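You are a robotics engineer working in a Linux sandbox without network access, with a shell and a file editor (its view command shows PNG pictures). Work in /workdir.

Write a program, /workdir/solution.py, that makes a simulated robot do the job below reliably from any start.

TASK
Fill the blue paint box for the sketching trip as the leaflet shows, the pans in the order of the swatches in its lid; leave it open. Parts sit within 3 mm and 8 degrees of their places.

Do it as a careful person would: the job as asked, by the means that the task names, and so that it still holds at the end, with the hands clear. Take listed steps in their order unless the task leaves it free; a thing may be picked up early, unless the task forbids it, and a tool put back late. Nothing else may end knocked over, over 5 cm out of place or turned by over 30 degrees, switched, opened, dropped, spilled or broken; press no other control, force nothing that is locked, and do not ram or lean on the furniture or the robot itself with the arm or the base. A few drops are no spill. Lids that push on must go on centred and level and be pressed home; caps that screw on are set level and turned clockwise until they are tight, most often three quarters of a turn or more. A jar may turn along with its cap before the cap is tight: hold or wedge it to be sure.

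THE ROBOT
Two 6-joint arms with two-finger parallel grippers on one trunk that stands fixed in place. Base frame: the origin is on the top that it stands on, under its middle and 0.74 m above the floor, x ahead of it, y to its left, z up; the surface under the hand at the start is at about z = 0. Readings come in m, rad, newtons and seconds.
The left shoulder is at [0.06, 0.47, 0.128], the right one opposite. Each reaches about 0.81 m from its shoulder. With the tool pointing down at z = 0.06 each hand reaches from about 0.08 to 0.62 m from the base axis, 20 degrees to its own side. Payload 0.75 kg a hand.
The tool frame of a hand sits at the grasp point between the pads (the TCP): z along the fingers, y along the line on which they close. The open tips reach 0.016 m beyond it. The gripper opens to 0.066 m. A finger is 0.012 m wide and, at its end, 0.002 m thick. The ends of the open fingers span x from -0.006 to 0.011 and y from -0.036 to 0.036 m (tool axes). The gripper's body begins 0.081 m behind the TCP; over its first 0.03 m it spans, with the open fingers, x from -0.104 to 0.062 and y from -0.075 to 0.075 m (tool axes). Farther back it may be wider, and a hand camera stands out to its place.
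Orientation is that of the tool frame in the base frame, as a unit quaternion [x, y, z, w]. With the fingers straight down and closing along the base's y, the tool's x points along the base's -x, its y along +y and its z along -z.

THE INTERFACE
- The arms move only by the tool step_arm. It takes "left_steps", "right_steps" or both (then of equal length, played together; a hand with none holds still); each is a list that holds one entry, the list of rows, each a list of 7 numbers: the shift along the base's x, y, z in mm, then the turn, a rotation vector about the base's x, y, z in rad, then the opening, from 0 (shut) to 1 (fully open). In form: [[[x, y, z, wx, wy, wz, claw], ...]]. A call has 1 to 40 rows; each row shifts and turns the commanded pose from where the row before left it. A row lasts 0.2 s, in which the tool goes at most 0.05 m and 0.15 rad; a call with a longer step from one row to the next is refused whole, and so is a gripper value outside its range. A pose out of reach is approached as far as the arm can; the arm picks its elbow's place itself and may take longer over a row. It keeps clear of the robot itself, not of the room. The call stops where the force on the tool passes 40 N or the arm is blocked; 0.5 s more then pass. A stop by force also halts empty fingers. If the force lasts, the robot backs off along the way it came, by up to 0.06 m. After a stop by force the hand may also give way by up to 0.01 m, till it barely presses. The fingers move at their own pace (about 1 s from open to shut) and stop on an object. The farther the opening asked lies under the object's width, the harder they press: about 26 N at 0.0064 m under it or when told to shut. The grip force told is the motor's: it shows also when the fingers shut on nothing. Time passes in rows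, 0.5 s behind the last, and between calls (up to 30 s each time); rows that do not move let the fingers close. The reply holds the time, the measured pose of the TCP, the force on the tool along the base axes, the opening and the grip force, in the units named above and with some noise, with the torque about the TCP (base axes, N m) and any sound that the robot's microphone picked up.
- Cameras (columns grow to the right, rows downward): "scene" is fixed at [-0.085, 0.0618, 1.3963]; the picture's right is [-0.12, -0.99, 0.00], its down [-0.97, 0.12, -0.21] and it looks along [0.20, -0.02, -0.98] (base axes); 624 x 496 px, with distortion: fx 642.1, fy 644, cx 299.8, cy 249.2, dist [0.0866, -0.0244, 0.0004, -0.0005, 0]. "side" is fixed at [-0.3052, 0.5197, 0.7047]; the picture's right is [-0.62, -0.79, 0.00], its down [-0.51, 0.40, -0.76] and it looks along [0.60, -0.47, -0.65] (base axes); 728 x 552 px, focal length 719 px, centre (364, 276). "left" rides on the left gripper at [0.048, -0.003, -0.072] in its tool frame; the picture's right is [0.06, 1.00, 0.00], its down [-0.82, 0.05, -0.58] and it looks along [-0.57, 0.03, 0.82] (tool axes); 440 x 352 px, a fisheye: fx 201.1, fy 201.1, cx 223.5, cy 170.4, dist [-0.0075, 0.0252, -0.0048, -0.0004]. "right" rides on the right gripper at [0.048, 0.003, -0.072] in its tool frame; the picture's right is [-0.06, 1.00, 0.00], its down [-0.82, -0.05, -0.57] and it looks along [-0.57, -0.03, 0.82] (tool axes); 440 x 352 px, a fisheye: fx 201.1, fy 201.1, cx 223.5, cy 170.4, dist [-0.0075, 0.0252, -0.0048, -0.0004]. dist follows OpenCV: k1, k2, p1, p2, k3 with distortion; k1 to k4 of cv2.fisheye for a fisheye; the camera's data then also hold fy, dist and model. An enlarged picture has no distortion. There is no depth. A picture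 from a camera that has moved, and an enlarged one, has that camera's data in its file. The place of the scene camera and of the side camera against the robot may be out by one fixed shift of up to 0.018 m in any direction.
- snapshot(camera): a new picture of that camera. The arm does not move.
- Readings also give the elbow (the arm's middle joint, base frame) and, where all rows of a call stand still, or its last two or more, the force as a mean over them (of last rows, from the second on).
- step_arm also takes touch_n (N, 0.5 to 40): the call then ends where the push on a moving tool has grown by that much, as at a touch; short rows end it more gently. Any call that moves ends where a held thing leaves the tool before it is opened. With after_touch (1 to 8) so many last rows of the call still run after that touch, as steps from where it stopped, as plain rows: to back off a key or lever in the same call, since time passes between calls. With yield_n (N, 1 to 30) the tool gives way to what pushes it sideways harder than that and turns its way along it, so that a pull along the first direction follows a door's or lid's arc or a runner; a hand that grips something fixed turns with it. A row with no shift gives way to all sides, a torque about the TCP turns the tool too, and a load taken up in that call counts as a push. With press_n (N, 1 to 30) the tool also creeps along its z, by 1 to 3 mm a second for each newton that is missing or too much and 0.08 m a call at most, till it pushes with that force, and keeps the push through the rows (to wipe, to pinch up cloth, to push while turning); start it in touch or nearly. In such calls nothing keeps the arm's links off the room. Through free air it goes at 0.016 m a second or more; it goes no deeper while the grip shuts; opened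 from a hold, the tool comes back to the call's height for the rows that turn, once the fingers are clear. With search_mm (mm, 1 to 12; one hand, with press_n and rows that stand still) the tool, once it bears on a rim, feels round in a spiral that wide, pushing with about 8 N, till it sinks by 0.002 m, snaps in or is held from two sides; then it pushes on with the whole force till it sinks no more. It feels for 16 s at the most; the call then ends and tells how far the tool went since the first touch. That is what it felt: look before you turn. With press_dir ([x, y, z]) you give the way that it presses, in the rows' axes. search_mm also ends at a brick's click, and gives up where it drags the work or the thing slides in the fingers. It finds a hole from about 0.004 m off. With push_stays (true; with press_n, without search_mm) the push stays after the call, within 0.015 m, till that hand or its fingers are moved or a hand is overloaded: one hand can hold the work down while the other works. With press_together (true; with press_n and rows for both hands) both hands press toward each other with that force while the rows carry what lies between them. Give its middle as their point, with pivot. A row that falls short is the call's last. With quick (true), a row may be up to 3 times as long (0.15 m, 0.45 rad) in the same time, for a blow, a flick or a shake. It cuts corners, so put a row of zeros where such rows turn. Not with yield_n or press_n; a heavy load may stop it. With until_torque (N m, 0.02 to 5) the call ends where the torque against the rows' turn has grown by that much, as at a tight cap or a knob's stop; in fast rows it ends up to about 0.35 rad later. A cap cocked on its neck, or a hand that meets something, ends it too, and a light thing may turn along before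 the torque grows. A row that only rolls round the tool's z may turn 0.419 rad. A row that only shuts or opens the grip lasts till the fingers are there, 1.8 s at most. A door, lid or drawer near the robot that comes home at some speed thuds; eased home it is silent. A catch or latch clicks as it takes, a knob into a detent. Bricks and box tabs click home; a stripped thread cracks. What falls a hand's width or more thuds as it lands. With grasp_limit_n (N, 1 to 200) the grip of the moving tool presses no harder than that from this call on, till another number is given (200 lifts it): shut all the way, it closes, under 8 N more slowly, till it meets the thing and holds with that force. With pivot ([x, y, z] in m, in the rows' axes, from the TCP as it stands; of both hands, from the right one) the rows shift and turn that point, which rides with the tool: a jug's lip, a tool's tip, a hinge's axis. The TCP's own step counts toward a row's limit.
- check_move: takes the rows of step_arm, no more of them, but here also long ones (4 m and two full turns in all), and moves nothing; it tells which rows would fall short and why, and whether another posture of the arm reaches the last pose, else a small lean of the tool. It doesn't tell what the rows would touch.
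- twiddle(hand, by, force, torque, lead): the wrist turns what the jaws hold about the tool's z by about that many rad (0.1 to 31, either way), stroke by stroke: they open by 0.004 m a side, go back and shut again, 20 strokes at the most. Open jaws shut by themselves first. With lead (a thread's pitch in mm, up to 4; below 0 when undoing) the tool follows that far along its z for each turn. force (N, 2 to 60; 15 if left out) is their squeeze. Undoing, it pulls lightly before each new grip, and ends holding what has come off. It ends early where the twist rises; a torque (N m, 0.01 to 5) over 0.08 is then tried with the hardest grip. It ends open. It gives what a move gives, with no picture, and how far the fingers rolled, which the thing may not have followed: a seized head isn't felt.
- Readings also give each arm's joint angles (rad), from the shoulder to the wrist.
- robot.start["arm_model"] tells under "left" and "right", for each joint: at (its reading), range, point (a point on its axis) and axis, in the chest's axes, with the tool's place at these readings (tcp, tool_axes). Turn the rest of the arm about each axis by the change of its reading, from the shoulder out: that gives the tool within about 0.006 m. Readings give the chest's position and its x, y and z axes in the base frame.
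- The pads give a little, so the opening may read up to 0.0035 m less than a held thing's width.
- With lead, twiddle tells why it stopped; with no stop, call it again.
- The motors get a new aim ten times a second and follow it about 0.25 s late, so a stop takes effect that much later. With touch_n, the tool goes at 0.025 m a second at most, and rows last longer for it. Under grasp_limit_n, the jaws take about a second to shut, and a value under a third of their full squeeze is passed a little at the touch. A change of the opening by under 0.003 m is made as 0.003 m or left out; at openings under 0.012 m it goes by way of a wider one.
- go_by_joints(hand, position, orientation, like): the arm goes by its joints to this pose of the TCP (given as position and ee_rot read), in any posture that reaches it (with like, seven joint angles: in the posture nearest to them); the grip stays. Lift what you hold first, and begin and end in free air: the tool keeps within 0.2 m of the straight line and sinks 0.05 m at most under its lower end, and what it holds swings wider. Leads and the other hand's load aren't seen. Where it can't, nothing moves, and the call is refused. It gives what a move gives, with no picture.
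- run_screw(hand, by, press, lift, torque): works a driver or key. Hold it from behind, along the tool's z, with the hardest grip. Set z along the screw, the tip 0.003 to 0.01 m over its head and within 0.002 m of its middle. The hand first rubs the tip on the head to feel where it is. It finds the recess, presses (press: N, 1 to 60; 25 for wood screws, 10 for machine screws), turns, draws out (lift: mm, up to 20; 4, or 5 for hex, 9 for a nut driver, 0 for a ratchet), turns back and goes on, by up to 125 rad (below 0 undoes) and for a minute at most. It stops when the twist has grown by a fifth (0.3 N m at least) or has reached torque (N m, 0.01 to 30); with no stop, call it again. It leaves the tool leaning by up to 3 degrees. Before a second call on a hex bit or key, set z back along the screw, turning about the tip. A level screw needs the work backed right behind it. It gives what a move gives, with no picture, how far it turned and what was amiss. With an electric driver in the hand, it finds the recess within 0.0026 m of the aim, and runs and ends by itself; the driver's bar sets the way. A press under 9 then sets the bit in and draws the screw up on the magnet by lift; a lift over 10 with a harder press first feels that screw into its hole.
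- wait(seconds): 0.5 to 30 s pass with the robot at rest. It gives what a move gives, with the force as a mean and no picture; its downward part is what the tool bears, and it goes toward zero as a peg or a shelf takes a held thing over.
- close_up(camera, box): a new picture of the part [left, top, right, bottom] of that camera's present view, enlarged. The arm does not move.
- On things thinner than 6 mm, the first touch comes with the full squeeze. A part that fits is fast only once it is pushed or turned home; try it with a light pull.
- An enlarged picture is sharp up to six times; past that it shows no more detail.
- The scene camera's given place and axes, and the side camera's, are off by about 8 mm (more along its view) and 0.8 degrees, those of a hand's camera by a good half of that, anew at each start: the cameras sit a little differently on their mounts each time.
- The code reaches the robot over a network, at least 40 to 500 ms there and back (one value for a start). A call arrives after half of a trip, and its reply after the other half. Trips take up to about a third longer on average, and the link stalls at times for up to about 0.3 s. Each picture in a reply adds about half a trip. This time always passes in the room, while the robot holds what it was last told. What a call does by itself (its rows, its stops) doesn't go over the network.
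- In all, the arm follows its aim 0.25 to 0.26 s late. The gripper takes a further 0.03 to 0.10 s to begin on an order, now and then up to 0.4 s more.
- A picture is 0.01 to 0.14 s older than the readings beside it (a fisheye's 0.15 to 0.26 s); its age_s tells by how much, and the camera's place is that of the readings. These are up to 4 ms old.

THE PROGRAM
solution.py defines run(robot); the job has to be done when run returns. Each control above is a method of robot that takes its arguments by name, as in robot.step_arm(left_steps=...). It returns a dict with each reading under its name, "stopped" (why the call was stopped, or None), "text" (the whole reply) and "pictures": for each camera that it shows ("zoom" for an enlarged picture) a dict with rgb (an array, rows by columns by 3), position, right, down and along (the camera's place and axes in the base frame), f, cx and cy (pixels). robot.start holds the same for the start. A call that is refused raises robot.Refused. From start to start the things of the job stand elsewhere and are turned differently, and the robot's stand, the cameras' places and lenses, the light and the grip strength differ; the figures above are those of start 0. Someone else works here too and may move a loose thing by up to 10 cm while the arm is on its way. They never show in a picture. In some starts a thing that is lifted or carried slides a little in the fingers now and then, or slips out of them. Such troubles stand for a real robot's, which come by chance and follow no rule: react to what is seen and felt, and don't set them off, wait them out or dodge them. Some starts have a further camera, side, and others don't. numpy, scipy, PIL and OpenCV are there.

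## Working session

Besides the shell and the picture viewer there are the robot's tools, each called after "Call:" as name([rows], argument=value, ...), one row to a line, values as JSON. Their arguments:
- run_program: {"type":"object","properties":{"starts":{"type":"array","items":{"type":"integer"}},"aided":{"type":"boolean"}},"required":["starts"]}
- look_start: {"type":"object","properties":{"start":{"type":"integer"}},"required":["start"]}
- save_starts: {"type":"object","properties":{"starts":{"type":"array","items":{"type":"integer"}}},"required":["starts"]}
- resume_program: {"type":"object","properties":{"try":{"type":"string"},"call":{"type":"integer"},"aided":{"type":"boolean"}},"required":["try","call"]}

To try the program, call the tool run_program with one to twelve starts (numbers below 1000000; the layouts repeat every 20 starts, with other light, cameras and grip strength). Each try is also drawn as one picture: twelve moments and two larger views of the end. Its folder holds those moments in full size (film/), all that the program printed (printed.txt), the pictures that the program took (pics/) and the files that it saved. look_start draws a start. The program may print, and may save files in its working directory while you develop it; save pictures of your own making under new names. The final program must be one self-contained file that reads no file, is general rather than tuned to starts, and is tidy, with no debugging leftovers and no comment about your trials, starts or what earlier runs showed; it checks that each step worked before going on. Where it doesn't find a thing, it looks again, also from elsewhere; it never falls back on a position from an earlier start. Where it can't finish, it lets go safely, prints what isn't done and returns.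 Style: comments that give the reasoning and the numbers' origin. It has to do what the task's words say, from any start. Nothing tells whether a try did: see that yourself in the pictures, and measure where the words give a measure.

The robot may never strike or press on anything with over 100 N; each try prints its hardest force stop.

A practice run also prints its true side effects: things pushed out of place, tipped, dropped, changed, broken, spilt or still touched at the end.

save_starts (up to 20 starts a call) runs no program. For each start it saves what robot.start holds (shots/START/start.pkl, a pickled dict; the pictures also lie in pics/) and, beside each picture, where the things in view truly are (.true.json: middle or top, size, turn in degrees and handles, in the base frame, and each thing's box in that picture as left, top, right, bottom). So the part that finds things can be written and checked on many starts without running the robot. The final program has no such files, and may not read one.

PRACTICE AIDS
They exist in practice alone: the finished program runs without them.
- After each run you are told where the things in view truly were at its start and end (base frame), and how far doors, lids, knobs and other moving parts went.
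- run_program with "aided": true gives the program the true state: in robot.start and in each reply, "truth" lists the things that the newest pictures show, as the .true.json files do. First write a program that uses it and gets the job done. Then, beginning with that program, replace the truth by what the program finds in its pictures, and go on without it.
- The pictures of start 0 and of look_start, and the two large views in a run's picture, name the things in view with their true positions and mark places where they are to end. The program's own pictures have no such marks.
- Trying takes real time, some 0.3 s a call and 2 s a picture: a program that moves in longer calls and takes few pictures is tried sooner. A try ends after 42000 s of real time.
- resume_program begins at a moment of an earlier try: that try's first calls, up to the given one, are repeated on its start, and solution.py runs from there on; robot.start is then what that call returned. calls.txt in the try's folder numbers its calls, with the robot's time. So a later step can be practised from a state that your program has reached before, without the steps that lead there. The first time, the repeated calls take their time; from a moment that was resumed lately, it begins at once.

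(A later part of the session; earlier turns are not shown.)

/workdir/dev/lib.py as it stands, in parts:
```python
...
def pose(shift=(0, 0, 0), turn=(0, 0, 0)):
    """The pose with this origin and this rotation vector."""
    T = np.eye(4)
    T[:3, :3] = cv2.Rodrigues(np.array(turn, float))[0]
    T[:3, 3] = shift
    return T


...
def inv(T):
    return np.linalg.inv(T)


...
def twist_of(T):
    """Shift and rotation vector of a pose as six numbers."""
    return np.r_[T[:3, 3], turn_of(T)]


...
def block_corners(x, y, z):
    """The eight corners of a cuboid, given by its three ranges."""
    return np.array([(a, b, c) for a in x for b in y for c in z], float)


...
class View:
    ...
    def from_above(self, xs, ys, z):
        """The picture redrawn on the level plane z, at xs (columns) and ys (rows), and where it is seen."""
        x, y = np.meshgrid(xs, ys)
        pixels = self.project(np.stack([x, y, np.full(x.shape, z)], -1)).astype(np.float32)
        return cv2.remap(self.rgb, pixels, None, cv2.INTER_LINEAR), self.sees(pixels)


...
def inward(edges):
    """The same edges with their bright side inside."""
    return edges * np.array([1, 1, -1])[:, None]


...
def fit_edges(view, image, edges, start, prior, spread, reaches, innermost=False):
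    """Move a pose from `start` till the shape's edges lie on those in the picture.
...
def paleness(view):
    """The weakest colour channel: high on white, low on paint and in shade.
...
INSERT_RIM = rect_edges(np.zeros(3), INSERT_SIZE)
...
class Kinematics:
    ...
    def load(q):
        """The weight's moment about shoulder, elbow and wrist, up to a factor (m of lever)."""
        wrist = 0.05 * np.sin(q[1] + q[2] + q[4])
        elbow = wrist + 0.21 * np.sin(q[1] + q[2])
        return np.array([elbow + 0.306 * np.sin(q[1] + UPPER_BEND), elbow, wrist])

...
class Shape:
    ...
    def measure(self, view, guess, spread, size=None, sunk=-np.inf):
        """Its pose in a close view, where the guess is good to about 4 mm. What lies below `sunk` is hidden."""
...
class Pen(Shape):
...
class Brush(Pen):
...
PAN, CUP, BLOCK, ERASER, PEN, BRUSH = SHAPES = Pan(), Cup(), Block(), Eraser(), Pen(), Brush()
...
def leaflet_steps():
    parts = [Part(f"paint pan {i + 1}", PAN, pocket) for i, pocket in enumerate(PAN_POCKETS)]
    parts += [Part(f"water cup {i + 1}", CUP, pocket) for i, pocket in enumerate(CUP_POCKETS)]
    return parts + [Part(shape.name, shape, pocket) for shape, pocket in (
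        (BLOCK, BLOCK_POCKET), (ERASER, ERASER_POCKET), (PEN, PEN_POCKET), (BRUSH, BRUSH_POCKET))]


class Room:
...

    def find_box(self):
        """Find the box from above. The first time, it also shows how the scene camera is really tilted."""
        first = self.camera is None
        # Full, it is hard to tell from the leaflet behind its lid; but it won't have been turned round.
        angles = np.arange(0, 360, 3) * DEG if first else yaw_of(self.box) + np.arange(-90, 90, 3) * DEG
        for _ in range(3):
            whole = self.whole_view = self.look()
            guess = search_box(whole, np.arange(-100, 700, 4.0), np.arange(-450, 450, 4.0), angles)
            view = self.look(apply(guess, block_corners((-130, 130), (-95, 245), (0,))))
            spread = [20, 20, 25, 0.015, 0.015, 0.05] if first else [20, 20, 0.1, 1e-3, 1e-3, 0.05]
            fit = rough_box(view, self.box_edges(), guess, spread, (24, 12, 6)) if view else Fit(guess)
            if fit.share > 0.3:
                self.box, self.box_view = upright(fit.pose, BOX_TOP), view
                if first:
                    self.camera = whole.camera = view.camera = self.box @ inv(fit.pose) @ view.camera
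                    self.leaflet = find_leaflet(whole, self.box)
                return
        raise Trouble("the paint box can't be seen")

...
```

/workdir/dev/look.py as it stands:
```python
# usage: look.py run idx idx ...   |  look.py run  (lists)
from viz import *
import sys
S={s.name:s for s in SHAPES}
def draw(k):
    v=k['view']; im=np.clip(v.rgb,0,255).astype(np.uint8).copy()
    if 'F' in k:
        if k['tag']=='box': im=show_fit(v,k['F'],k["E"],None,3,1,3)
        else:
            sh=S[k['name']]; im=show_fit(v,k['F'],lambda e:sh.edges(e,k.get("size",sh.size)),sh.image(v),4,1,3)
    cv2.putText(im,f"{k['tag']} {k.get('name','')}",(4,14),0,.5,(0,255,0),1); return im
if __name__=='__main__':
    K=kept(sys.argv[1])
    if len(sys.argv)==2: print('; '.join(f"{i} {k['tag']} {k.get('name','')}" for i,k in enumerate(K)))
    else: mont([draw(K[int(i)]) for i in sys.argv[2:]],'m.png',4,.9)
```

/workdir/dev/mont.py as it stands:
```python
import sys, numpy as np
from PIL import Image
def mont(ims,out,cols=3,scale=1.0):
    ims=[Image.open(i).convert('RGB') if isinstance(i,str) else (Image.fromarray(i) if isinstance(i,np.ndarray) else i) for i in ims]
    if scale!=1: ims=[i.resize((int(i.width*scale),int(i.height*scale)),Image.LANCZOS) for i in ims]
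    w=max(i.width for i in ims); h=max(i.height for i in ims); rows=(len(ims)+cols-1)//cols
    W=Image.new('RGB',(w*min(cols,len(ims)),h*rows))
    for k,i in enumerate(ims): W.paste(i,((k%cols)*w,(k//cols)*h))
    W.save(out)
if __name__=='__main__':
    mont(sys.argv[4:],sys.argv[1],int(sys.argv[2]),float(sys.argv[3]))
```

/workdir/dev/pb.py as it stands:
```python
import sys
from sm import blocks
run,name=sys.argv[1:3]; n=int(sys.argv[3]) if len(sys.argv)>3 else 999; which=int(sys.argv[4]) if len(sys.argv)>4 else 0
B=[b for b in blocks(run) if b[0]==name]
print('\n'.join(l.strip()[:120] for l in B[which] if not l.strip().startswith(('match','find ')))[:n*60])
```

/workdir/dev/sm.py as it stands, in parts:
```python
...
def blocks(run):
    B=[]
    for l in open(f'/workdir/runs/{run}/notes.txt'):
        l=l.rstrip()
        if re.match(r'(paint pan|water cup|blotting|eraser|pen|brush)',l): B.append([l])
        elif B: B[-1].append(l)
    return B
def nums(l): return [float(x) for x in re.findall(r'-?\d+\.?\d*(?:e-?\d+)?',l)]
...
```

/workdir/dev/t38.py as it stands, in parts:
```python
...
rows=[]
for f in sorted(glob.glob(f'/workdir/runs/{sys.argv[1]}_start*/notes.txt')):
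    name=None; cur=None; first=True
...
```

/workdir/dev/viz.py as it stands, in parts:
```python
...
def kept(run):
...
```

View /workdir/dev/m.png

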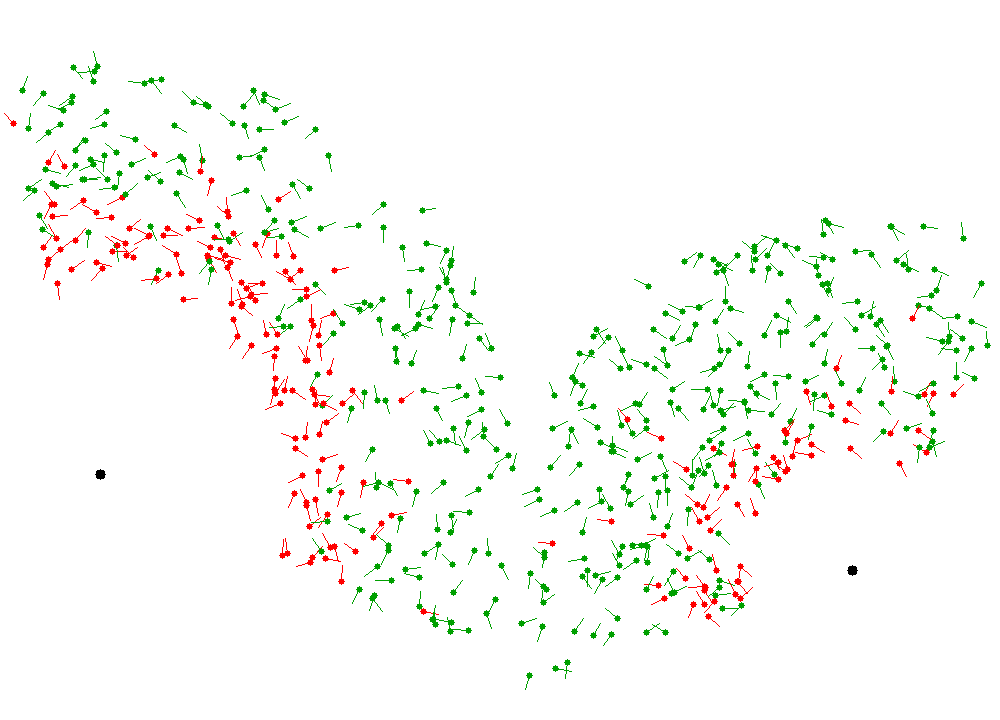

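```bash
cd /workdir/dev && cat t26.py; cat t33.py | head -20; grep -h "^ *hold" ../runs/014_start*/notes.txt | wc -l; python3 - <<'E'
import glob,re
from sm import nums,blocks
for f in sorted(glob.glob('/workdir/runs/014_start*')):
    z=[]
    for b in blocks(f.split('/')[-1]):
        h=[l for l in b if l.strip().startswith('hold')]
        if h and not b[0].startswith(('pen','brush')):
            n=nums(h[0])
            if n[4]<-1.3 or abs(n[6])>1.8: z.append((b[0][-6:],n[2],n[4],n[6]))
    print(f[-7:],z)
E
```

```text
from viz import *
import lib,json,glob,time
np.set_printoptions(precision=2,suppress=True,linewidth=220)
class R: pass
for s in range(20):
    r=R(); r.start=pickle.load(open(f'../shots/{s}/start.pkl','rb')); th={}
    for f in glob.glob(f'../shots/{s}/pics/*.true.json'):
        for t in json.load(open(f))['things']: th[t['name'],tuple(t['centre'])]=t
    j=Job(r); b=[t for t in th.values() if 'box' in t['name']][0]
    j.room.box=flat(b['centre'][0]*1e3,b['centre'][1]*1e3,17,b['yaw']*DEG); j.room.leaflet=j.room.box@pose((0,250,-17))
    j.parts=j.room.parts; names='yellow orange red pink purple blue teal green beige brown grey black'.split()+['cup','cup','blotting']
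    F={}; left=[t for t in th.values()]
    for n,p in zip(names,j.parts):
        c=[t for t in left if n in t['name'] and 'box' not in t['name']]
        if c: left.remove(c[0]); F[p]=Find(p.shape,flat(c[0]['centre'][0]*1e3,c[0]['centre'][1]*1e3,0,c[0]['yaw']*DEG))
    j.room.finds=list(F.values()); out=[]; t0=time.time()
    for p in j.parts:
        if p in F:
            try:
                arm,hold,ok=j.plan(p,F[p]); lean=turn_of(inv(DOWN)@inv(flat(0,0,0,yaw_of(hold@inv(DOWN))))@hold)[1]/DEG
                e=j.ease(arm,F[p].pose@hold,[f for f in j.room.finds if f is not F[p]],p.shape.width(hold)+9)
                out.append(f"{'X' if p.shape.period and abs(hold[0,1])>.5 else ''}{arm.side[0]}{lean:+.0f}:{e*9.9:.0f}/{j.way_in(arm,p,hold)[0]*9.9:.0f}"+('' if ok else '!RELAY'))
            except Trouble: out.append('NONE')
            j.room.finds.remove(F[p])
        else: out.append('-')
        p.placed=True
    print(s,' '.join(out[:15]),round(time.time()-t0,1))
from viz import *
import json,sys
np.set_printoptions(precision=2, suppress=True, linewidth=200)
S={s.name:s for s in SHAPES}
def truth(n):
    out={}
    import glob
    for f in glob.glob(f'../shots/{n%20}/pics/*.true.json'):
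        d=json.load(open(f)); d=d['things'] if isinstance(d,dict) else d
        for t in d: out[(t['name'],tuple(np.round(t['centre'],3)))]=t
    return list(out.values())
if __name__=='__main__':
  for run,n in (('013_start2',2),('013_start11',11)):
    tr=truth(n); P=np.array([t['centre'] for t in tr])*1000
    rows=[]
    for k in kept(run):
        if k['tag']=='inspect' and k['name'] in('pan','cup','blotting block'):
            F=S[k['name']].measure(k['view'],k['T'],[4,4,3,.01,.01,.1]).pose
            p=F[:3,3]; j=np.argmin(norm(P[:,:2]-p[:2])); rows.append((k['name'],p,P[j],F,k['view']))
    A=np.array([r[1][:2] for r in rows if r[0]!='blotting block']); B=np.array([r[2][:2] for r in rows if r[0]!='blotting block'])
343
_start0 [(' pan 4', -0.02, -2.39, 2.3), (' pan 8', -0.04, -1.46, 0.0), ('pan 10', -0.43, -3.49, 1.85), (' block', 1.23, -2.15, 0.7), ('eraser', 0.36, -1.51, -0.72)]
_start1 [(' block', 0.29, -0.49, 2.15), ('eraser', -0.45, 0.04, -1.88)]
start10 [(' pan 2', -0.07, -3.26, 0.35), (' pan 6', -0.01, -1.86, -0.74)]
start12 [(' pan 2', 0.42, -2.68, -0.41), (' block', 1.36, -2.65, 1.0)]
start15 [(' block', 0.44, -0.88, 2.06)]
_start3 [(' pan 3', 0.54, -2.84, -1.22), (' pan 6', 0.21, -2.07, -0.95), (' block', 1.15, -3.38, 0.43), ('eraser', -0.47, -0.48, 1.85)]
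_start4 [(' pan 1', 0.15, -1.82, 1.04), (' pan 9', -0.05, -1.94, 0.78), ('eraser', -0.16, -0.01, 2.14)]
_start5 [(' pan 6', 0.62, 0.32, -5.32), ('pan 12', -0.12, 2.12, 2.6)]
_start6 [(' pan 1', 0.23, -1.4, -2.81), (' pan 9', -0.37, -3.04, -1.12), ('pan 11', -0.72, -1.48, 2.87), (' block', 0.65, -1.5, 0.43), ('eraser', -0.05, -0.15, -2.98)]
_start7 [('eraser', 0.05, 1.38, 1.84)]
_start8 []
_start9 []
```

```bash
cd /workdir/dev && cat >> t38.py <<'E'
if len(sys.argv)>2:
  for r in R:
    if not r['ok'] and r['rad']>-.6:
        print(r['f'][4:],r['name'][6:],r['side'][0],round(r['r']),round(r['rad'],2),'tip',round(r['tip'],1),' | '.join(f"{t[0]} {n[0]:.1f} {n[1]:.1f} {n[2]:.1f}" for t,n in r['tr']))
E
python3 t38.py 014 x | tail -n +12
```

```text
start10 pan 5 r 510 0.99 tip 4.5 a -0.9 -3.0 1.6 | d -1.5 -2.3 -0.8 | d -1.2 -2.3 -1.8 | s 3.5 0.9 -3.0 | s 5.0 1.1 -3.1 | s 6.9 1.2 -3.3 | l 5.1 -0.1 -2.0
start4 pan 4 l 594 -0.22 tip 5.6 a -2.1 -3.0 0.5 | d -2.1 -0.5 -1.3 | s -1.8 -0.5 -2.1 | s 0.1 0.9 -1.9 | s 0.5 0.7 -2.1 | l 0.0 1.1 -1.8
start4 pan 9 l 549 -0.27 tip 7.2 a -2.3 -2.8 2.1 | d -2.9 -2.0 -1.0 | d -3.0 -1.9 -1.0 | d -3.3 -1.7 -1.2 | s -3.1 0.4 -2.1 | s -1.7 0.7 -2.7 | s -1.6 0.4 -3.3 | l -0.8 0.7 -3.3
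start5 pan 1 l 424 -0.2 tip 4.3 a -2.1 -2.1 4.6 | d -3.0 -1.4 -0.9 | d -3.1 -1.3 -1.2 | d -3.1 -1.3 -1.3 | s -3.2 -1.3 -1.5 | s -3.2 -1.4 -1.8 | s -3.1 -1.4 -1.9 | l -2.7 -0.9 -1.2
start5 pan 1 l 424 -0.2 tip 4.8 a -1.8 -2.2 3.6 | d -1.9 -1.8 -1.9 | s -0.9 -0.6 -2.3 | s 0.1 0.3 -2.3 | s 0.2 0.3 -2.3 | l -0.0 0.9 -2.3
start5 pan 3 l 464 -0.25 tip 4.7 a -1.0 -2.0 2.3 | d -1.1 -1.3 -2.1 | s -0.0 0.2 -2.3 | s 0.1 0.3 -2.4 | s 0.3 0.1 -2.3 | l 0.5 0.8 -1.7
start5 pan 4 l 485 -0.28 tip 4.8 a -3.4 -1.6 3.9 | a -2.0 -2.7 2.8 | d -1.4 -1.5 -1.2 | d -1.6 -1.3 -1.3 | s -1.0 -0.3 -1.3 | s -0.8 -0.3 -1.3 | s -0.8 -0.2 -1.3 | l -1.0 0.1 -0.9
start5 pan 9 l 442 -0.34 tip 6.5 a -0.0 -2.7 2.8 | a -2.8 -1.9 3.1 | d -4.6 -1.8 -1.1 | d -4.6 -1.8 -1.1 | d -4.7 -1.8 -1.1 | s -3.2 -0.3 -2.9 | s -1.9 0.2 -3.2 | s -1.6 -0.1 -4.8 | l -1.5 0.9 -3.1
start7 pan 6 r 497 0.99 tip 4.7 a -2.5 -1.7 3.2 | d -2.0 -2.0 -1.6 | s 0.4 0.8 -2.3 | s 2.8 2.1 -2.5 | s 5.1 4.1 -2.1 | l 4.0 3.5 -2.3
start7 pan 7 l 481 -0.16 tip 4.5 a -2.0 -3.7 1.9 | a -3.0 -1.1 4.2 | d -2.6 -1.0 -1.4 | s -1.3 0.7 -2.2 | s -0.1 0.9 -2.3 | s 0.6 0.7 -2.3 | l 0.2 1.0 -1.9
start8 pan 12 l 581 -0.43 tip 5.3 a -1.6 -2.4 2.1 | d -2.3 -1.4 -2.6 | s 0.7 1.2 -3.3 | s 3.9 5.0 -3.8 | l -0.7 6.0 -1.6
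start9 pan 5 l 595 -0.3 tip 4.4 a -1.7 -1.8 0.7 | d -3.0 -1.9 0.5 | d -3.5 -1.9 0.1 | d -3.8 -1.9 -1.4 | s -0.2 0.7 -1.6 | s 0.9 0.6 -1.8 | s 0.8 0.6 -1.9 | l -1.0 0.8 -1.7
```

```bash
cd /workdir/dev && cat > t40.py <<'E'
from viz import *
import sys,glob
ims=[]
for f in sorted(glob.glob(f'/workdir/runs/{sys.argv[1]}_start*')):
    run=f.split('/')[-1]
    try: K=kept(run)
    except Exception as e: continue
    E=[k for k in K if k['tag']=='end']
    if not E: continue
    v=E[0]['view']
    from sm import nums
    n=nums([l for l in open(f+'/notes.txt') if l.startswith('find_box')][-1]); box=pose(n[2:5],n[5:8])
    v.camera=inv(box)@v.camera
    im,_=v.from_above(np.arange(-114,114,.5),np.arange(78,-78,-.5),0)
    im=np.clip(im,0,255).astype(np.uint8).copy(); cv2.putText(im,run[4:],(190,170),0,.6,(255,0,255),2); ims.append(im)
mont(ims,'m.png',3,1.0)
E
python3 t40.py 014
```

```text
(no output)
```

View /workdir/dev/m.png

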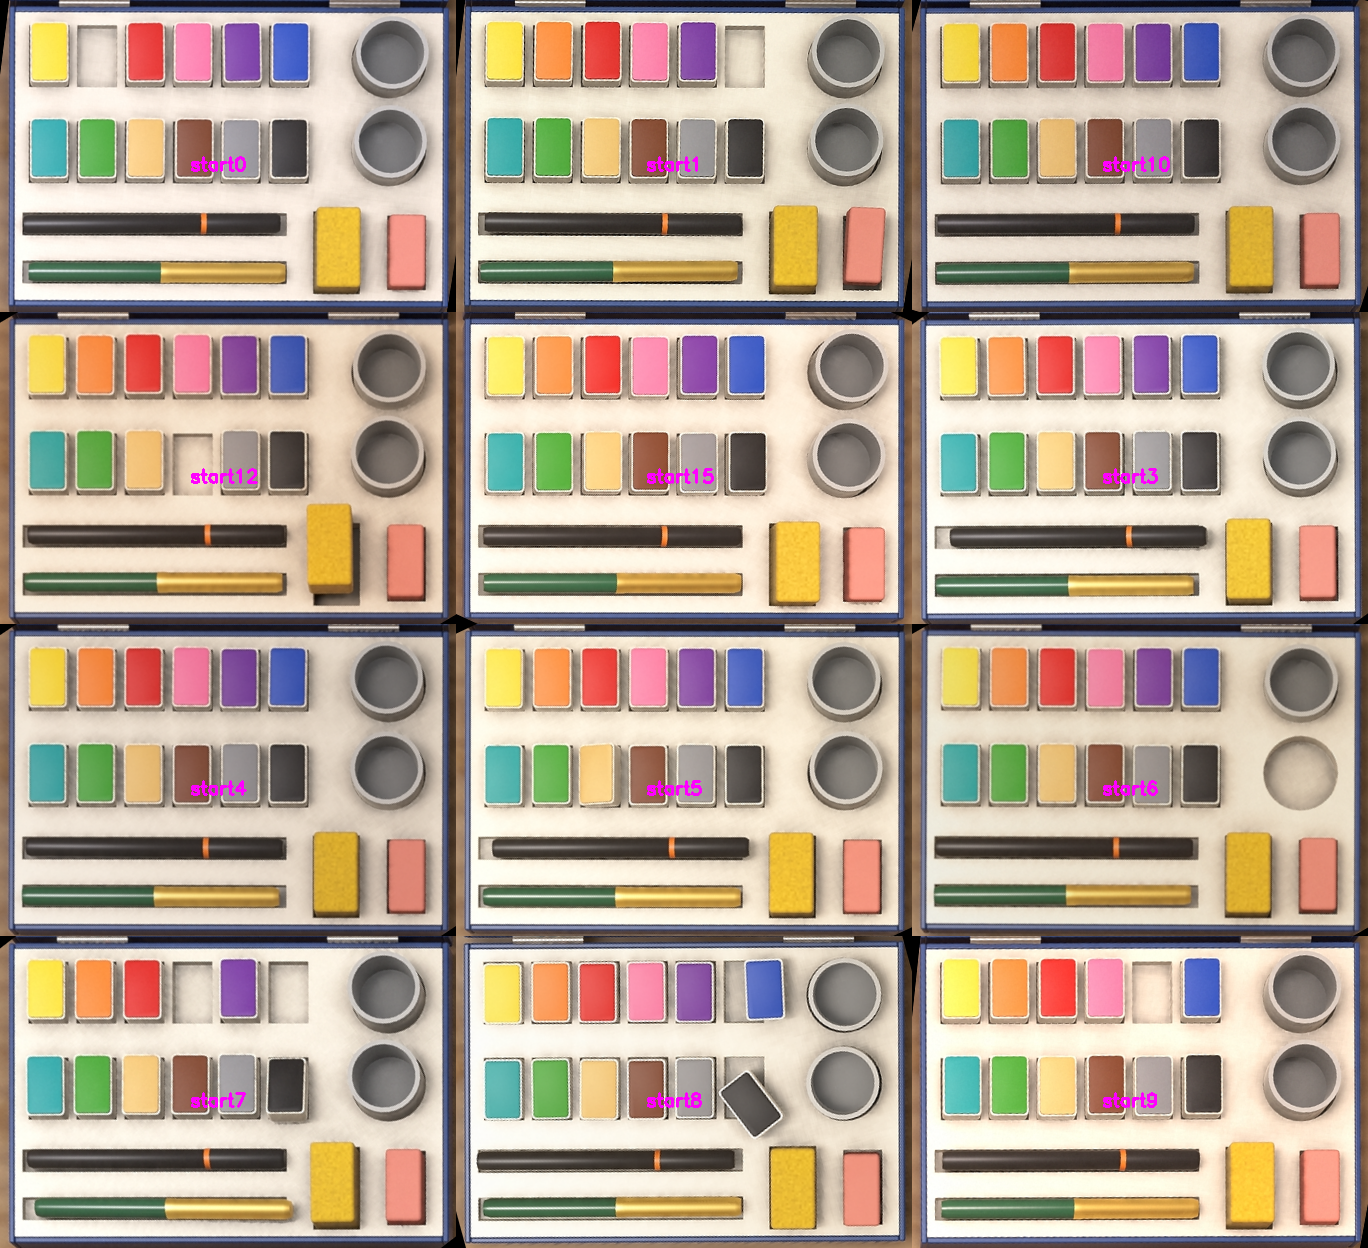

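```bash
cd /workdir/dev && for a in "014_start3 pen" "014_start5 pen" "014_start7 brush"; do python3 pb.py $a 16 | grep -v "take miss"; done; cat > t41.py <<'E'
from look import *
ims=[]
for run,name in (('014_start3','pen'),('014_start5','pen'),('014_start7','brush')):
    K=[k for k in kept(run) if k.get('name')==name]
    ims+=[draw(next(k for k in K if k['tag']==t)) for t in ('inspect','hold','box','seated')]
mont(ims,'m.png',4,.85)
E
python3 t41.py
```

```text
pen
plan right 0.96 1.96 [50.    0.    2.    0.    0.    3.14]
inspect 0.89 111 [-1.41  0.46  0.04 -0.   -0.2  -0.96]
grip 8.7
way 1.0 0 (-1, 0)
hold 0.74 80 [-4.45  0.01 -3.07 -0.07  1.44 -0.36] 8.7
box 0.86 70 [ 0.26 -0.02  0.06  0.01 -0.   -0.01]
above [-1.25 -0.15] 4.4 8.9 yaw -0.07 tip 14.0
dip [-4.27 -0.08] -8.5 -2.1 yaw 0.29 tip 2.9
slide [0.4  0.65] -7.4 -1.0 yaw 0.11 tip 4.0
level [ 0.96 -0.82] -5.5 -2.4 yaw 0.12 tip 2.9
box 0.89 91 [ 0.25  0.01  0.04  0.    0.   -0.02]
seated 0.89 96 [ 4.4  -1.09  1.49  0.21 -1.35  0.05] 946.8
pen
plan right 0.96 1.96 [50.    0.    2.    0.    0.    3.14]
inspect 0.9 113 [-2.33  1.16 -2.06  0.   -0.22 -0.6 ]
grip 8.6
way 1.0 0 (-1, 0)
hold 0.82 93 [-0.21 -0.25  2.5   0.29 -0.08  0.32] 8.6
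box 0.93 75 [ 0.32 -0.28 -0.06 -0.01  0.03  0.01]
above [-0.29  1.3 ] 6.0 9.6 yaw -0.3 tip 9.0
again [-0.66 -0.81] 3.5 7.5 yaw 0.28 tip 6.9
again [-3.26  0.74] -0.3 5.7 yaw 0.03 tip 4.9
dip [-1.48  0.47] -3.0 1.9 yaw -0.22 tip 1.2
slide [1.63 0.57] -3.4 1.6 yaw -0.36 tip 0.8
level [3.44 0.54] -1.0 1.8 yaw -0.13 tip 1.3
way 1.0 0 (-1, 0)
hold 0.7 88 [-4.24  0.35 -3.32  0.12 -2.5  -0.03] 8.6
box 0.89 72 [ 0.5   0.24  0.06  0.01  0.   -0.03]
above [-1.88 -0.24] 3.6 8.9 yaw 0.08 tip 9.3
dip [-2.72 -1.12] -3.0 2.0 yaw 0.21 tip 2.5
slide [ 0.58 -0.5 ] -4.9 0.2 yaw -0.26 tip 0.6
level [ 1.89 -0.5 ] -2.1 0.2 yaw -0.09 tip 0.8
box 0.84 93 [-0.06 -0.2  -0.01  0.02 -0.02  0.03]
seated 0.81 88 [ 2.95 -0.91  3.05 -0.02 -1.85  0.49] 10
brush
plan right 0.96 1.96 [50.    0.    2.    0.    0.    3.14]
inspect 0.75 81 [ 0.57  1.02 -1.16  0.   -0.63 -0.1 ]
grip 8.6
way 1.0 0 (-1, 0)
hold 0.83 86 [ 0.55 -0.58  1.99 -0.19 -0.75  0.39] 8.6
box 0.96 79 [ 0.03  0.18  0.08  0.02 -0.01  0.2 ]
above [-2.51 -0.41] 0.9 6.3 yaw 0.06 tip 4.0
dip [-1.34  0.94] -1.1 3.2 yaw 0.02 tip 1.0
dip [-1.41  0.98] -1.5 3.2 yaw 0.02 tip 1.0
dip [-1.31  0.98] -1.5 3.2 yaw 0.02 tip 1.0
slide [2.1  2.15] -1.5 3.0 yaw -0.13 tip 0.8
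level [3.39 2.35] 1.4 2.9 yaw 0.16 tip 1.1
way 0.98 0 (-1, 0)
hold 0.87 90 [-5.25  0.5  -4.59  0.22  1.28 -0.17] 8.6
box 0.98 88 [ 0.79 -0.68  0.13  0.03 -0.02 -0.13]
above [-3.06  0.34] 1.0 6.0 yaw 0.06 tip 9.4
dip [-2.65 -2.28] -4.4 1.5 yaw 0.29 tip 4.8
slide [ 3.79 -1.22] -3.8 1.6 yaw 0.17 tip 5.0
level [ 3.34 -0.46] -3.5 -0.4 yaw 0.03 tip 3.2
box 0.85 76 [-0.82  0.14  0.13  0.03 -0.02  0.37]
seated 0.81 74 [ 2.65 -0.78 
```

View /workdir/dev/m.png

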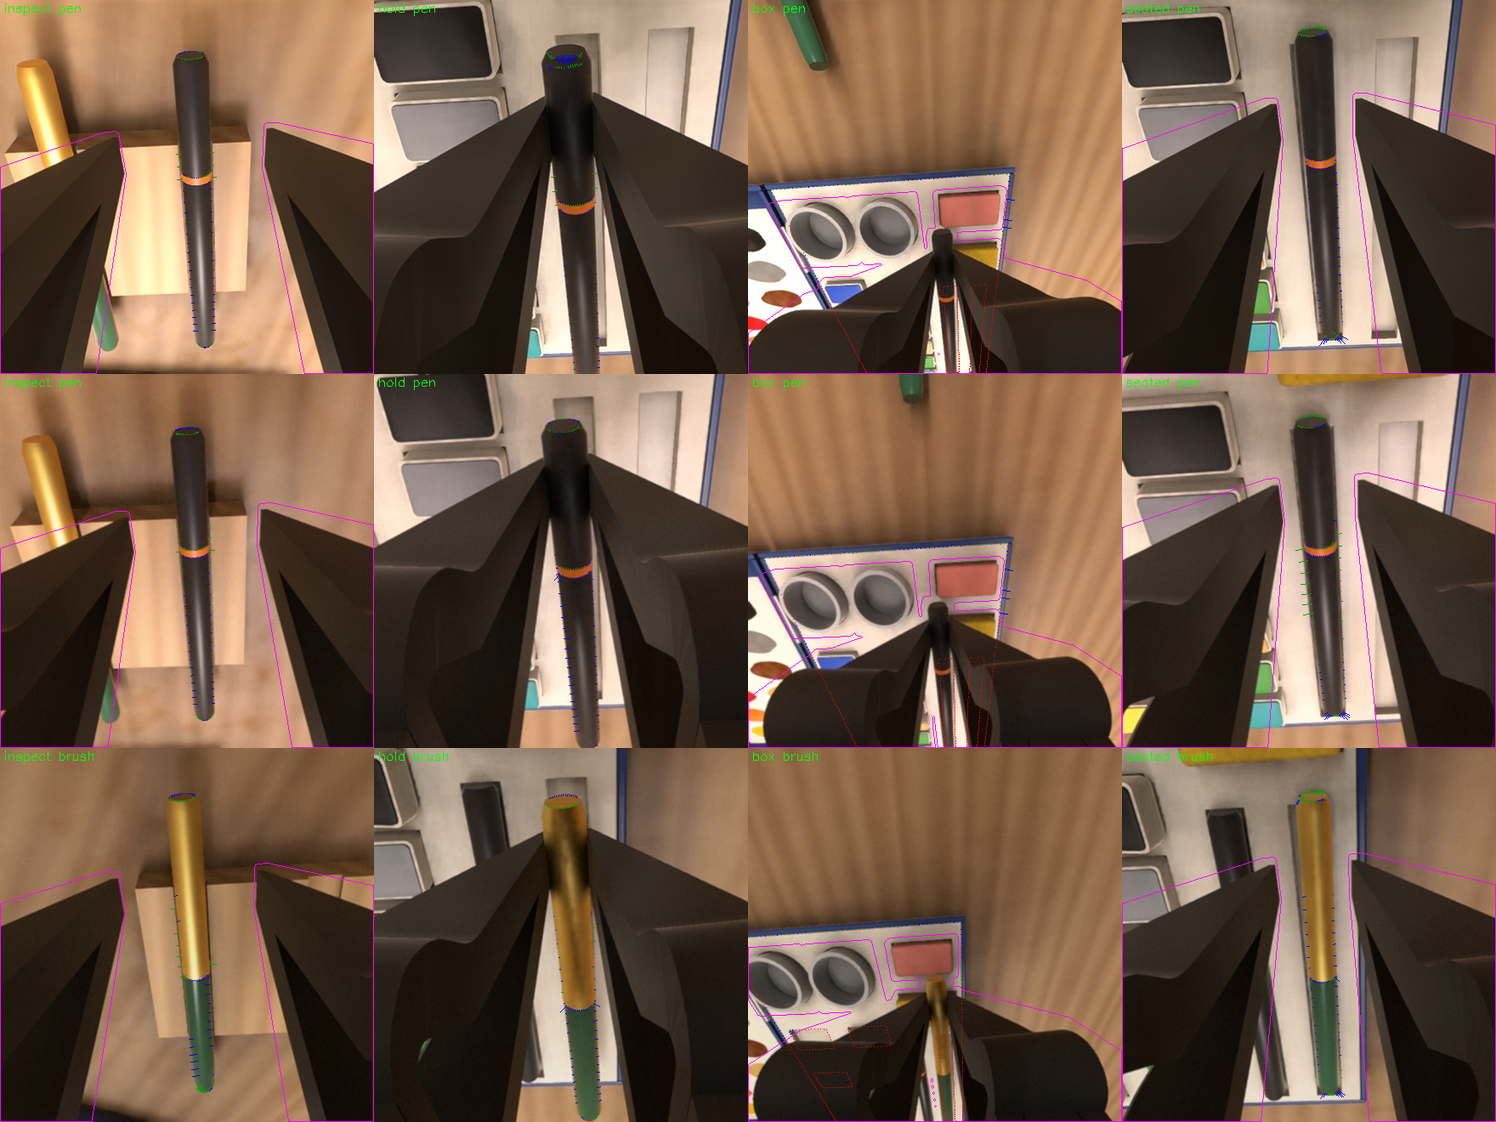

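```bash
cd /workdir/dev && cat > t42.py <<'E'
from viz import *
import glob
np.set_printoptions(precision=2, suppress=True, linewidth=200)
V=[]
for s in (0,1,3,4,6,8,10,12,15):
    for k in kept(f'014_start{s}'):
        if k.get('name') in('pen','brush') and k['tag'] in('inspect','hold'): k['s']=s; V.append(k)
pickle.dump(V,open('t42.pkl','wb'))
S={'pen':PEN,'brush':BRUSH}
for d in (9.8,9.5,9.2,9.0,8.8):
    Pen.size=(130.0,d,d)
    for name in S:
      out=[]
      for tag in('inspect','hold'):
        R=[]
        for k in V:
            if k['name']==name and k['tag']==tag:
                T=k['T']@pose((0,0,4.9-d/2))
                f=S[name].measure(k['view'],T,[4,4,3,.01,.01,.1] if tag=='inspect' else [3,3,3,.06,.06,.04]); R.append([f.share,*twist_of(inv(T)@f.pose)[[0,2]]])
        R=np.array(R); out+=[tag,R.mean(0),R.std(0)[1:]]
      print(d,name,*out)
E
python3 t42.py
```

```text
9.8 pen inspect [ 0.88 -1.38 -0.08] [1.19 0.67] hold [ 0.82 -1.02 -0.3 ] [2.   1.29]
9.8 brush inspect [ 0.86 -0.57  0.35] [0.64 0.62] hold [ 0.88 -0.84  0.  ] [2.1  1.39]
9.5 pen inspect [ 0.9  -1.32  0.31] [0.99 0.71] hold [0.92 0.15 0.66] [0.35 0.56]
9.5 brush inspect [ 0.86 -0.41  0.71] [0.64 0.62] hold [0.93 0.23 0.96] [0.35 0.33]
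9.2 pen inspect [ 0.86 -1.25  0.67] [0.82 0.76] hold [0.91 0.36 1.  ] [0.56 0.55]
9.2 brush inspect [ 0.84 -0.52  0.8 ] [1.08 0.92] hold [0.94 0.44 1.34] [0.93 0.61]
9.0 pen inspect [ 0.84 -1.2   0.9 ] [0.73 0.79] hold [0.89 0.5  1.23] [0.74 0.54]
9.0 brush inspect [ 0.82 -0.17  1.28] [0.65 0.64] hold [0.87 0.71 1.64] [0.9  0.62]
8.8 pen inspect [ 0.82 -1.14  1.12] [0.66 0.81] hold [0.82 0.77 1.34] [0.69 0.59]
8.8 brush inspect [ 0.78 -0.09  1.49] [0.66 0.64] hold [0.76 1.7  2.52] [1.66 1.22]
```

```bash
cd /workdir/dev && cat > t43.py <<'E'
from viz import *
from sm import nums
np.set_printoptions(precision=1, suppress=True, linewidth=200)
for s in (0,1,3,4,5,6,7,8,9,10,12,15):
    run=f'014_start{s}'; v=[k for k in kept(run) if k['tag']=='end'][0]['view']
    n=nums([l for l in open(f'../runs/{run}/notes.txt') if l.startswith('find_box')][-1]); box=pose(n[2:5],n[5:8]); v.camera=inv(box)@v.camera
    xs=np.arange(-75,75,.1); out=[]
    for y in(-34,-58):
        p=v.from_above(xs-37,np.arange(y-1.5,y+1.6,.5),4)[0].mean(0); g=np.gradient(cv2.GaussianBlur(p[None],(0,0),3)[0],axis=0)
        def pk(lo,hi,f): m=(xs>lo)&(xs<hi); return xs[m][np.argmax(f[m])]
        if y==-34: out+=[pk(15,38,g[:,0]),pk(15,38,-g[:,0])]
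        else: out+=['|',pk(-72,-55,g[:,1]-g[:,0]),pk(-8,12,g[:,0]),pk(55,72,g[:,2]-g[:,0])]
    print(s,*[o if o=='|' else round(o,1) for o in out],'px',round(1400/v.focal[0],2))
E
python3 t43.py; cat > t44.py <<'E'
from viz import *
np.set_printoptions(precision=2, suppress=True, linewidth=200)
V=pickle.load(open('t42.pkl','rb')); S={'pen':PEN,'brush':BRUSH}
for L,d in ((128,9.4),(128,9.6),(129,9.5),(130,9.6)):
    Pen.size=(L,d,d)
    for name in S:
      out=[]
      for tag in('inspect','hold'):
        R=[]
        for k in V:
            if k['name']==name and k['tag']==tag:
                T=k['T']@pose((0,0,4.9-d/2))
                f=S[name].measure(k['view'],T,[4,4,3,.01,.01,.1] if tag=='inspect' else [3,3,3,.06,.06,.04]); R.append([f.share,*(twist_of(inv(T)@f.pose)[[0,2,4]]*[1,1,57])])
        R=np.array(R); out+=[tag,R.mean(0),R.std(0)[1:]]
      print(L,d,name,*out)
E
python3 t44.py
```

```text
0 23.1 25.9 | -62.9 3.0 65.2 px 0.37
1 25.7 28.3 | -65.0 1.1 63.2 px 0.39
3 30.2 32.9 | -71.8 1.3 63.9 px 0.49
4 24.6 27.3 | -65.6 0.1 62.6 px 0.5
5 29.5 32.2 | -63.1 2.7 65.2 px 0.61
6 23.5 26.3 | -65.8 -0.1 62.1 px 0.64
7 25.5 28.3 | -58.7 6.1 69.9 px 0.47
8 22.4 25.0 | -62.9 3.1 65.7 px 0.68
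9 26.5 29.2 | -62.7 3.5 65.5 px 0.52
10 24.1 26.8 | -65.0 1.2 63.2 px 0.53
12 25.5 28.2 | -71.8 1.7 64.2 px 0.66
15 25.1 27.9 | -63.5 2.7 64.6 px 0.57
128 9.4 pen inspect [ 0.89  0.22  2.67 -0.7 ] [0.56 0.68 0.35] hold [ 0.9   1.52  2.44 -0.33] [1.02 0.76 0.28]
128 9.4 brush inspect [ 0.85  1.05  2.41 -0.66] [0.67 0.63 0.19] hold [0.95 1.34 2.02 0.15] [0.95 0.62 1.49]
128 9.6 pen inspect [ 0.88  0.16  2.4  -0.65] [0.55 0.7  0.27] hold [ 0.82  0.61  0.93 -0.14] [1.6  2.22 0.69]
128 9.6 brush inspect [ 0.87  0.94  2.17 -0.56] [0.66 0.63 0.19] hold [0.9  0.78 1.47 0.35] [1.48 1.09 1.64]
129 9.5 pen inspect [ 0.9  -0.56  1.43 -0.44] [0.65 0.64 0.3 ] hold [ 0.9   0.8   1.5  -0.32] [0.6  0.65 0.29]
129 9.5 brush inspect [ 0.85  0.29  1.5  -0.63] [0.65 0.62 0.19] hold [0.95 0.57 1.35 0.18] [0.97 0.61 1.48]
130 9.6 pen inspect [ 0.89 -1.33  0.18 -0.2 ] [1.06 0.7  0.24] hold [ 0.89 -0.34  0.19 -0.19] [1.44 1.38 0.41]
130 9.6 brush inspect [ 0.86 -0.46  0.59 -0.61] [0.64 0.62 0.19] hold [ 0.94 -0.19  0.68  0.21] [0.99 0.59 1.49]
```

```bash
cd /workdir/dev && cat > t44.py <<'E'
from viz import *
np.set_printoptions(precision=2, suppress=True, linewidth=200)
V=pickle.load(open('t42.pkl','rb')); S={'pen':PEN,'brush':BRUSH}
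Pen.starts=[(0,0,0),(1.5,0,0),(-1.5,0,0)]
Pen.mark_borders=(24.5,27.3); Brush.mark_borders=(1.9,)
for L,d in ((128,9.0),(128,9.2),(128,9.4)):
    Pen.size=(L,d,d)
    for name in S:
      out=[]
      for tag in('inspect','hold'):
        R=[]
        for k in V:
            if k['name']==name and k['tag']==tag:
                T=k['T']@pose((0,0,4.9-d/2+2.4))
                f=S[name].measure(k['view'],T@pose((1,0,0)) if tag=='hold' else T,[4,4,3,.01,.01,.1] if tag=='inspect' else [3,3,3,.06,.06,.04]); R.append([f.share,*(twist_of(inv(T)@f.pose)[[0,2,4]]*[1,1,57])])
        R=np.array(R); out+=[tag,R.mean(0),R.std(0)[1:]]
      print(L,d,name,*out)
Pen.size=(128,9.2,9.2)
for s in (0,1,3,4,6,8,10,12,15):
    for k in kept(f'014_start{s}'):
        if k['tag']=='seated' and k['name'] in S:
            sh=S[k['name']]; Pen.starts=block_corners((-4,-2,0,2,4),(0,),(0,2.5))
            f=sh.measure(k['view'],k['T'],[2,2,3,.05,.05,.03],sunk=4.5); print(s,k['name'],round(f.share,2),twist_of(inv(k['T'])@f.pose)[[0,1,2,4]]*[1,1,1,57],end='; ')
E
python3 t44.py
```

```text
128 9.0 pen inspect [ 0.82 -0.1   0.38 -0.54] [0.79 0.65 0.46] hold [ 0.88  1.63  0.36 -0.64] [1.6  0.58 0.9 ]
128 9.0 brush inspect [ 0.8   0.94  0.2  -0.62] [0.79 0.68 0.17] hold [ 0.92  1.92  0.07 -0.65] [0.89 0.64 1.45]
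128 9.2 pen inspect [ 0.88  0.04  0.18 -0.49] [0.63 0.65 0.4 ] hold [ 0.92  1.9  -0.28 -0.62] [0.29 1.16 0.3 ]
128 9.2 brush inspect [ 0.82  0.84 -0.03 -0.56] [0.79 0.68 0.17] hold [ 0.94  1.62 -0.25 -0.3 ] [0.92 0.63 1.46]
128 9.4 pen inspect [ 0.89 -0.   -0.08 -0.44] [0.58 0.64 0.31] hold [ 0.89  1.49  0.11 -0.22] [0.72 0.89 0.52]
128 9.4 brush inspect [ 0.82  0.76 -0.24 -0.49] [0.77 0.68 0.16] hold [ 0.94  1.3  -0.58  0.08] [0.95 0.62 1.48]
0 pen 0.92 [-1.59  0.25  2.75 -0.51]; 0 brush 0.86 [-1.53  0.37 -0.21  0.39]; 1 pen 0.82 [ 1.45  0.08  2.23 -0.52]; 1 brush 0.82 [-0.87  0.05  2.46 -0.53]; 3 pen 0.84 [ 6.2  -1.09  4.43 -1.83]; 3 brush 0.86 [-0.65 -0.37  1.78 -0.12]; 4 pen 0.83 [ 0.97  1.77  2.12 -0.81]; 4 brush 0.87 [-1.49 -0.65  2.29 -0.62]; 6 pen 0.84 [-0.32 -0.37  1.72 -0.5 ]; 6 brush 0.75 [-1.6   0.83  1.44 -0.28]; 8 pen 0.9 [ 0.66  0.07  5.23 -2.14]; 8 brush 0.91 [ 1.75  0.89  2.66 -0.96]; 10 pen 0.89 [-0.97  0.29  3.17 -0.32]; 10 brush 0.89 [-1.06 -0.28  2.49 -0.52]; 12 pen 0.84 [2.82 0.29 0.53 0.35]; 12 brush 0.85 [ 0.79  0.89  2.54 -0.74]; 15 pen 0.9 [ 0.59 -0.52  2.18 -0.78]; 15 brush 0.83 [ 1.29  0.73  2.79 -0.98]; 
```

```bash
cd /workdir/dev && cat > t45.py <<'E'
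from viz import *
from sm import nums
np.set_printoptions(precision=1, suppress=True, linewidth=200)
Pen.size=(128.5,9.5,9.5); Pen.mark_borders=(24.5,27.3); Brush.mark_borders=(1.9,)
for s in (0,1,3,4,5,6,7,8,9,10,12,15):
    run=f'014_start{s}'; v=[k for k in kept(run) if k['tag']=='end'][0]['view']
    n=nums([l for l in open(f'../runs/{run}/notes.txt') if l.startswith('find_box')][-1]); box=pose(n[2:5],n[5:8])
    box=fit_edges(v,paleness(v),inward(INSERT_RIM),box,box,[2,2,.1,1e-3,1e-3,.02],(4,2,1.5)).pose
    out=[];worst=[]
    for p in leaflet_steps():
        T=box@p.seat; f=p.shape.measure(v,T,[4,4,.3,.003,.003,.05],sunk=p.shape.depth); e=twist_of(inv(T)@f.pose)
        if isinstance(p.shape,Pen) or f.share<.75 or abs(e[:2]).max()>1.0: out.append(f"{p.name[-6:]} {f.share:.2f} {e[0]:.1f} {e[1]:.1f}")
    print(s,' | '.join(out))
E
python3 t45.py
```

```text
0  pan 2 0.50 1.3 -1.0 | pen 1.00 -1.6 0.6 | brush 0.73 1.5 0.7
1  pan 6 0.50 0.6 -1.4 | eraser 0.91 0.6 2.6 | pen 0.94 1.2 0.4 | brush 0.90 -0.8 0.6
3 pen 0.61 -1.3 -3.1 | brush 0.97 -0.9 0.6
4 pen 0.80 0.2 0.4 | brush 0.88 -1.5 0.7
5  pan 9 0.66 -0.5 0.0 | pen 0.81 5.1 0.5 | brush 0.85 1.0 0.8
6  pan 4 0.62 0.3 -0.4 |  cup 2 0.66 -0.6 -2.5 | pen 1.00 -1.1 0.5 | brush 0.80 -1.9 0.7
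7  pan 4 0.50 0.3 -1.2 |  pan 6 0.50 0.1 -1.2 | pan 12 0.64 -0.0 0.5 | pen 0.76 1.4 0.5 | brush 0.82 -4.6 -3.1
8  pan 6 0.51 -0.9 1.5 | pan 12 0.43 -1.0 2.1 | pen 0.94 -2.1 0.4 | brush 0.96 1.0 1.0
9  pan 5 0.50 0.2 -1.1 |  block 0.34 0.0 0.7 | pen 0.91 1.7 0.6 | brush 0.94 1.3 0.8
10 pen 0.85 -0.8 0.4 | brush 0.94 -1.4 0.7
12 pan 10 0.50 -0.5 -1.0 |  block 0.97 -3.1 7.3 | pen 0.77 1.2 0.4 | brush 0.76 -0.3 0.8
15 pen 0.91 0.6 0.6 | brush 0.82 0.8 0.7
```

```bash
cd /workdir/dev && python3 pb.py 014_start8 'paint pan 6' 20 | cut -c1-100; python3 pb.py 014_start12 'blotting block' 22; cat > t46.py <<'E'
from look import *
K=kept('014_start8'); idx=[i for i,k in enumerate(K) if k['tag']=='box']
names=[K[i]['name'] for i in idx]
sel=[idx[names.index('paint pan 6')+1],idx[names.index('paint pan 11')+1],idx[names.index('paint pan 12')],idx[names.index('water cup 1')-1],idx[names.index('water cup 1')],idx[names.index('water cup 1')+1],idx[names.index('water cup 2')],idx[names.index('water cup 2')+1]]
mont([draw(K[i]) for i in sel],'m.png',4,.75)
E
python3 t46.py
```

```text
paint pan 6
plan left 0.82 1.82 [ 0.    0.    6.37  0.27 -0.    3.13]
inspect 1.0 90 [-0.3  -0.92 -0.18  0.01 -0.51  0.98]
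take miss [-0.17  0.98  0.08]
grip 29.3
way 1.0 180 (-1, 1)
hold 1.0 90 [ 0.58 -0.05 -0.19 -0.04 -0.33 -0.3 ] 29.3
box 0.98 391 [-0.15 -0.02 -0.28  0.02  0.06  0.1 ]
above [-2.35 -1.73] 3.8 8.3 yaw -0.26 tip 10.3
dip [-2.46 -0.47] -0.9 3.4 yaw 0.23 tip 5.5
dip [-1.54 -0.63] -3.0 1.3 yaw 0.06 tip 3.4
slide [0.24 0.7 ] -3.2 1.3 yaw -0.01 tip 3.4
slide [0.21 0.68] -3.2 1.5 yaw 0.06 tip 3.5
slide [0.17 0.7 ] -3.1 1.4 yaw -0.73 tip 3.5
level [-0.9   0.96] -2.9 -2.6 yaw 0.08 tip 1.6
box 0.98 383 [ 0.54 -0.14 -0.35 -0.02  0.04  0.06]
seated 1.0 90 [-0.08  0.2  -0.34 -0.02  0.52 -0.3 ] 353.1
blotting block
plan right 0.96 1.96 [ 0.  0. 10.  0.  0.  0.]
inspect 0.98 106 [ 0.48 -1.58 -0.93 -0.07  1.64  1.1 ]
take miss [-0.32  0.93  0.17]
grip 36.0
way 1.0 0 (-1, 1)
hold 0.97 95 [ 1.36 -0.04 -2.65 -0.    1.   -0.37] 35.0
box 0.95 202 [ 0.28 -0.28  0.14  0.01 -0.04 -0.04]
above [-3.01 -3.27] -0.5 4.1 yaw 0.01 tip 11.2
dip [-1.25 -0.84] 0.5 4.7 yaw 0.03 tip 12.1
dip [-1.59 -0.2 ] -1.4 2.8 yaw -0.14 tip 10.1
slide [3.14 2.47] -3.4 0.8 yaw 0.21 tip 8.1
slide [6.39 3.3 ] -3.5 0.6 yaw 0.37 tip 8.0
slide [9.1  4.87] -5.2 -0.9 yaw 0.46 tip 6.4
level [1.88 4.75] -3.5 -3.2 yaw -0.07 tip 6.3
box 0.98 277 [-0.12  0.16  0.14  0.04 -0.02  0.04]
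seated 0.99 107 [-3.16  4.76  7.68  0.07  3.13 -0.23] 870.8
```

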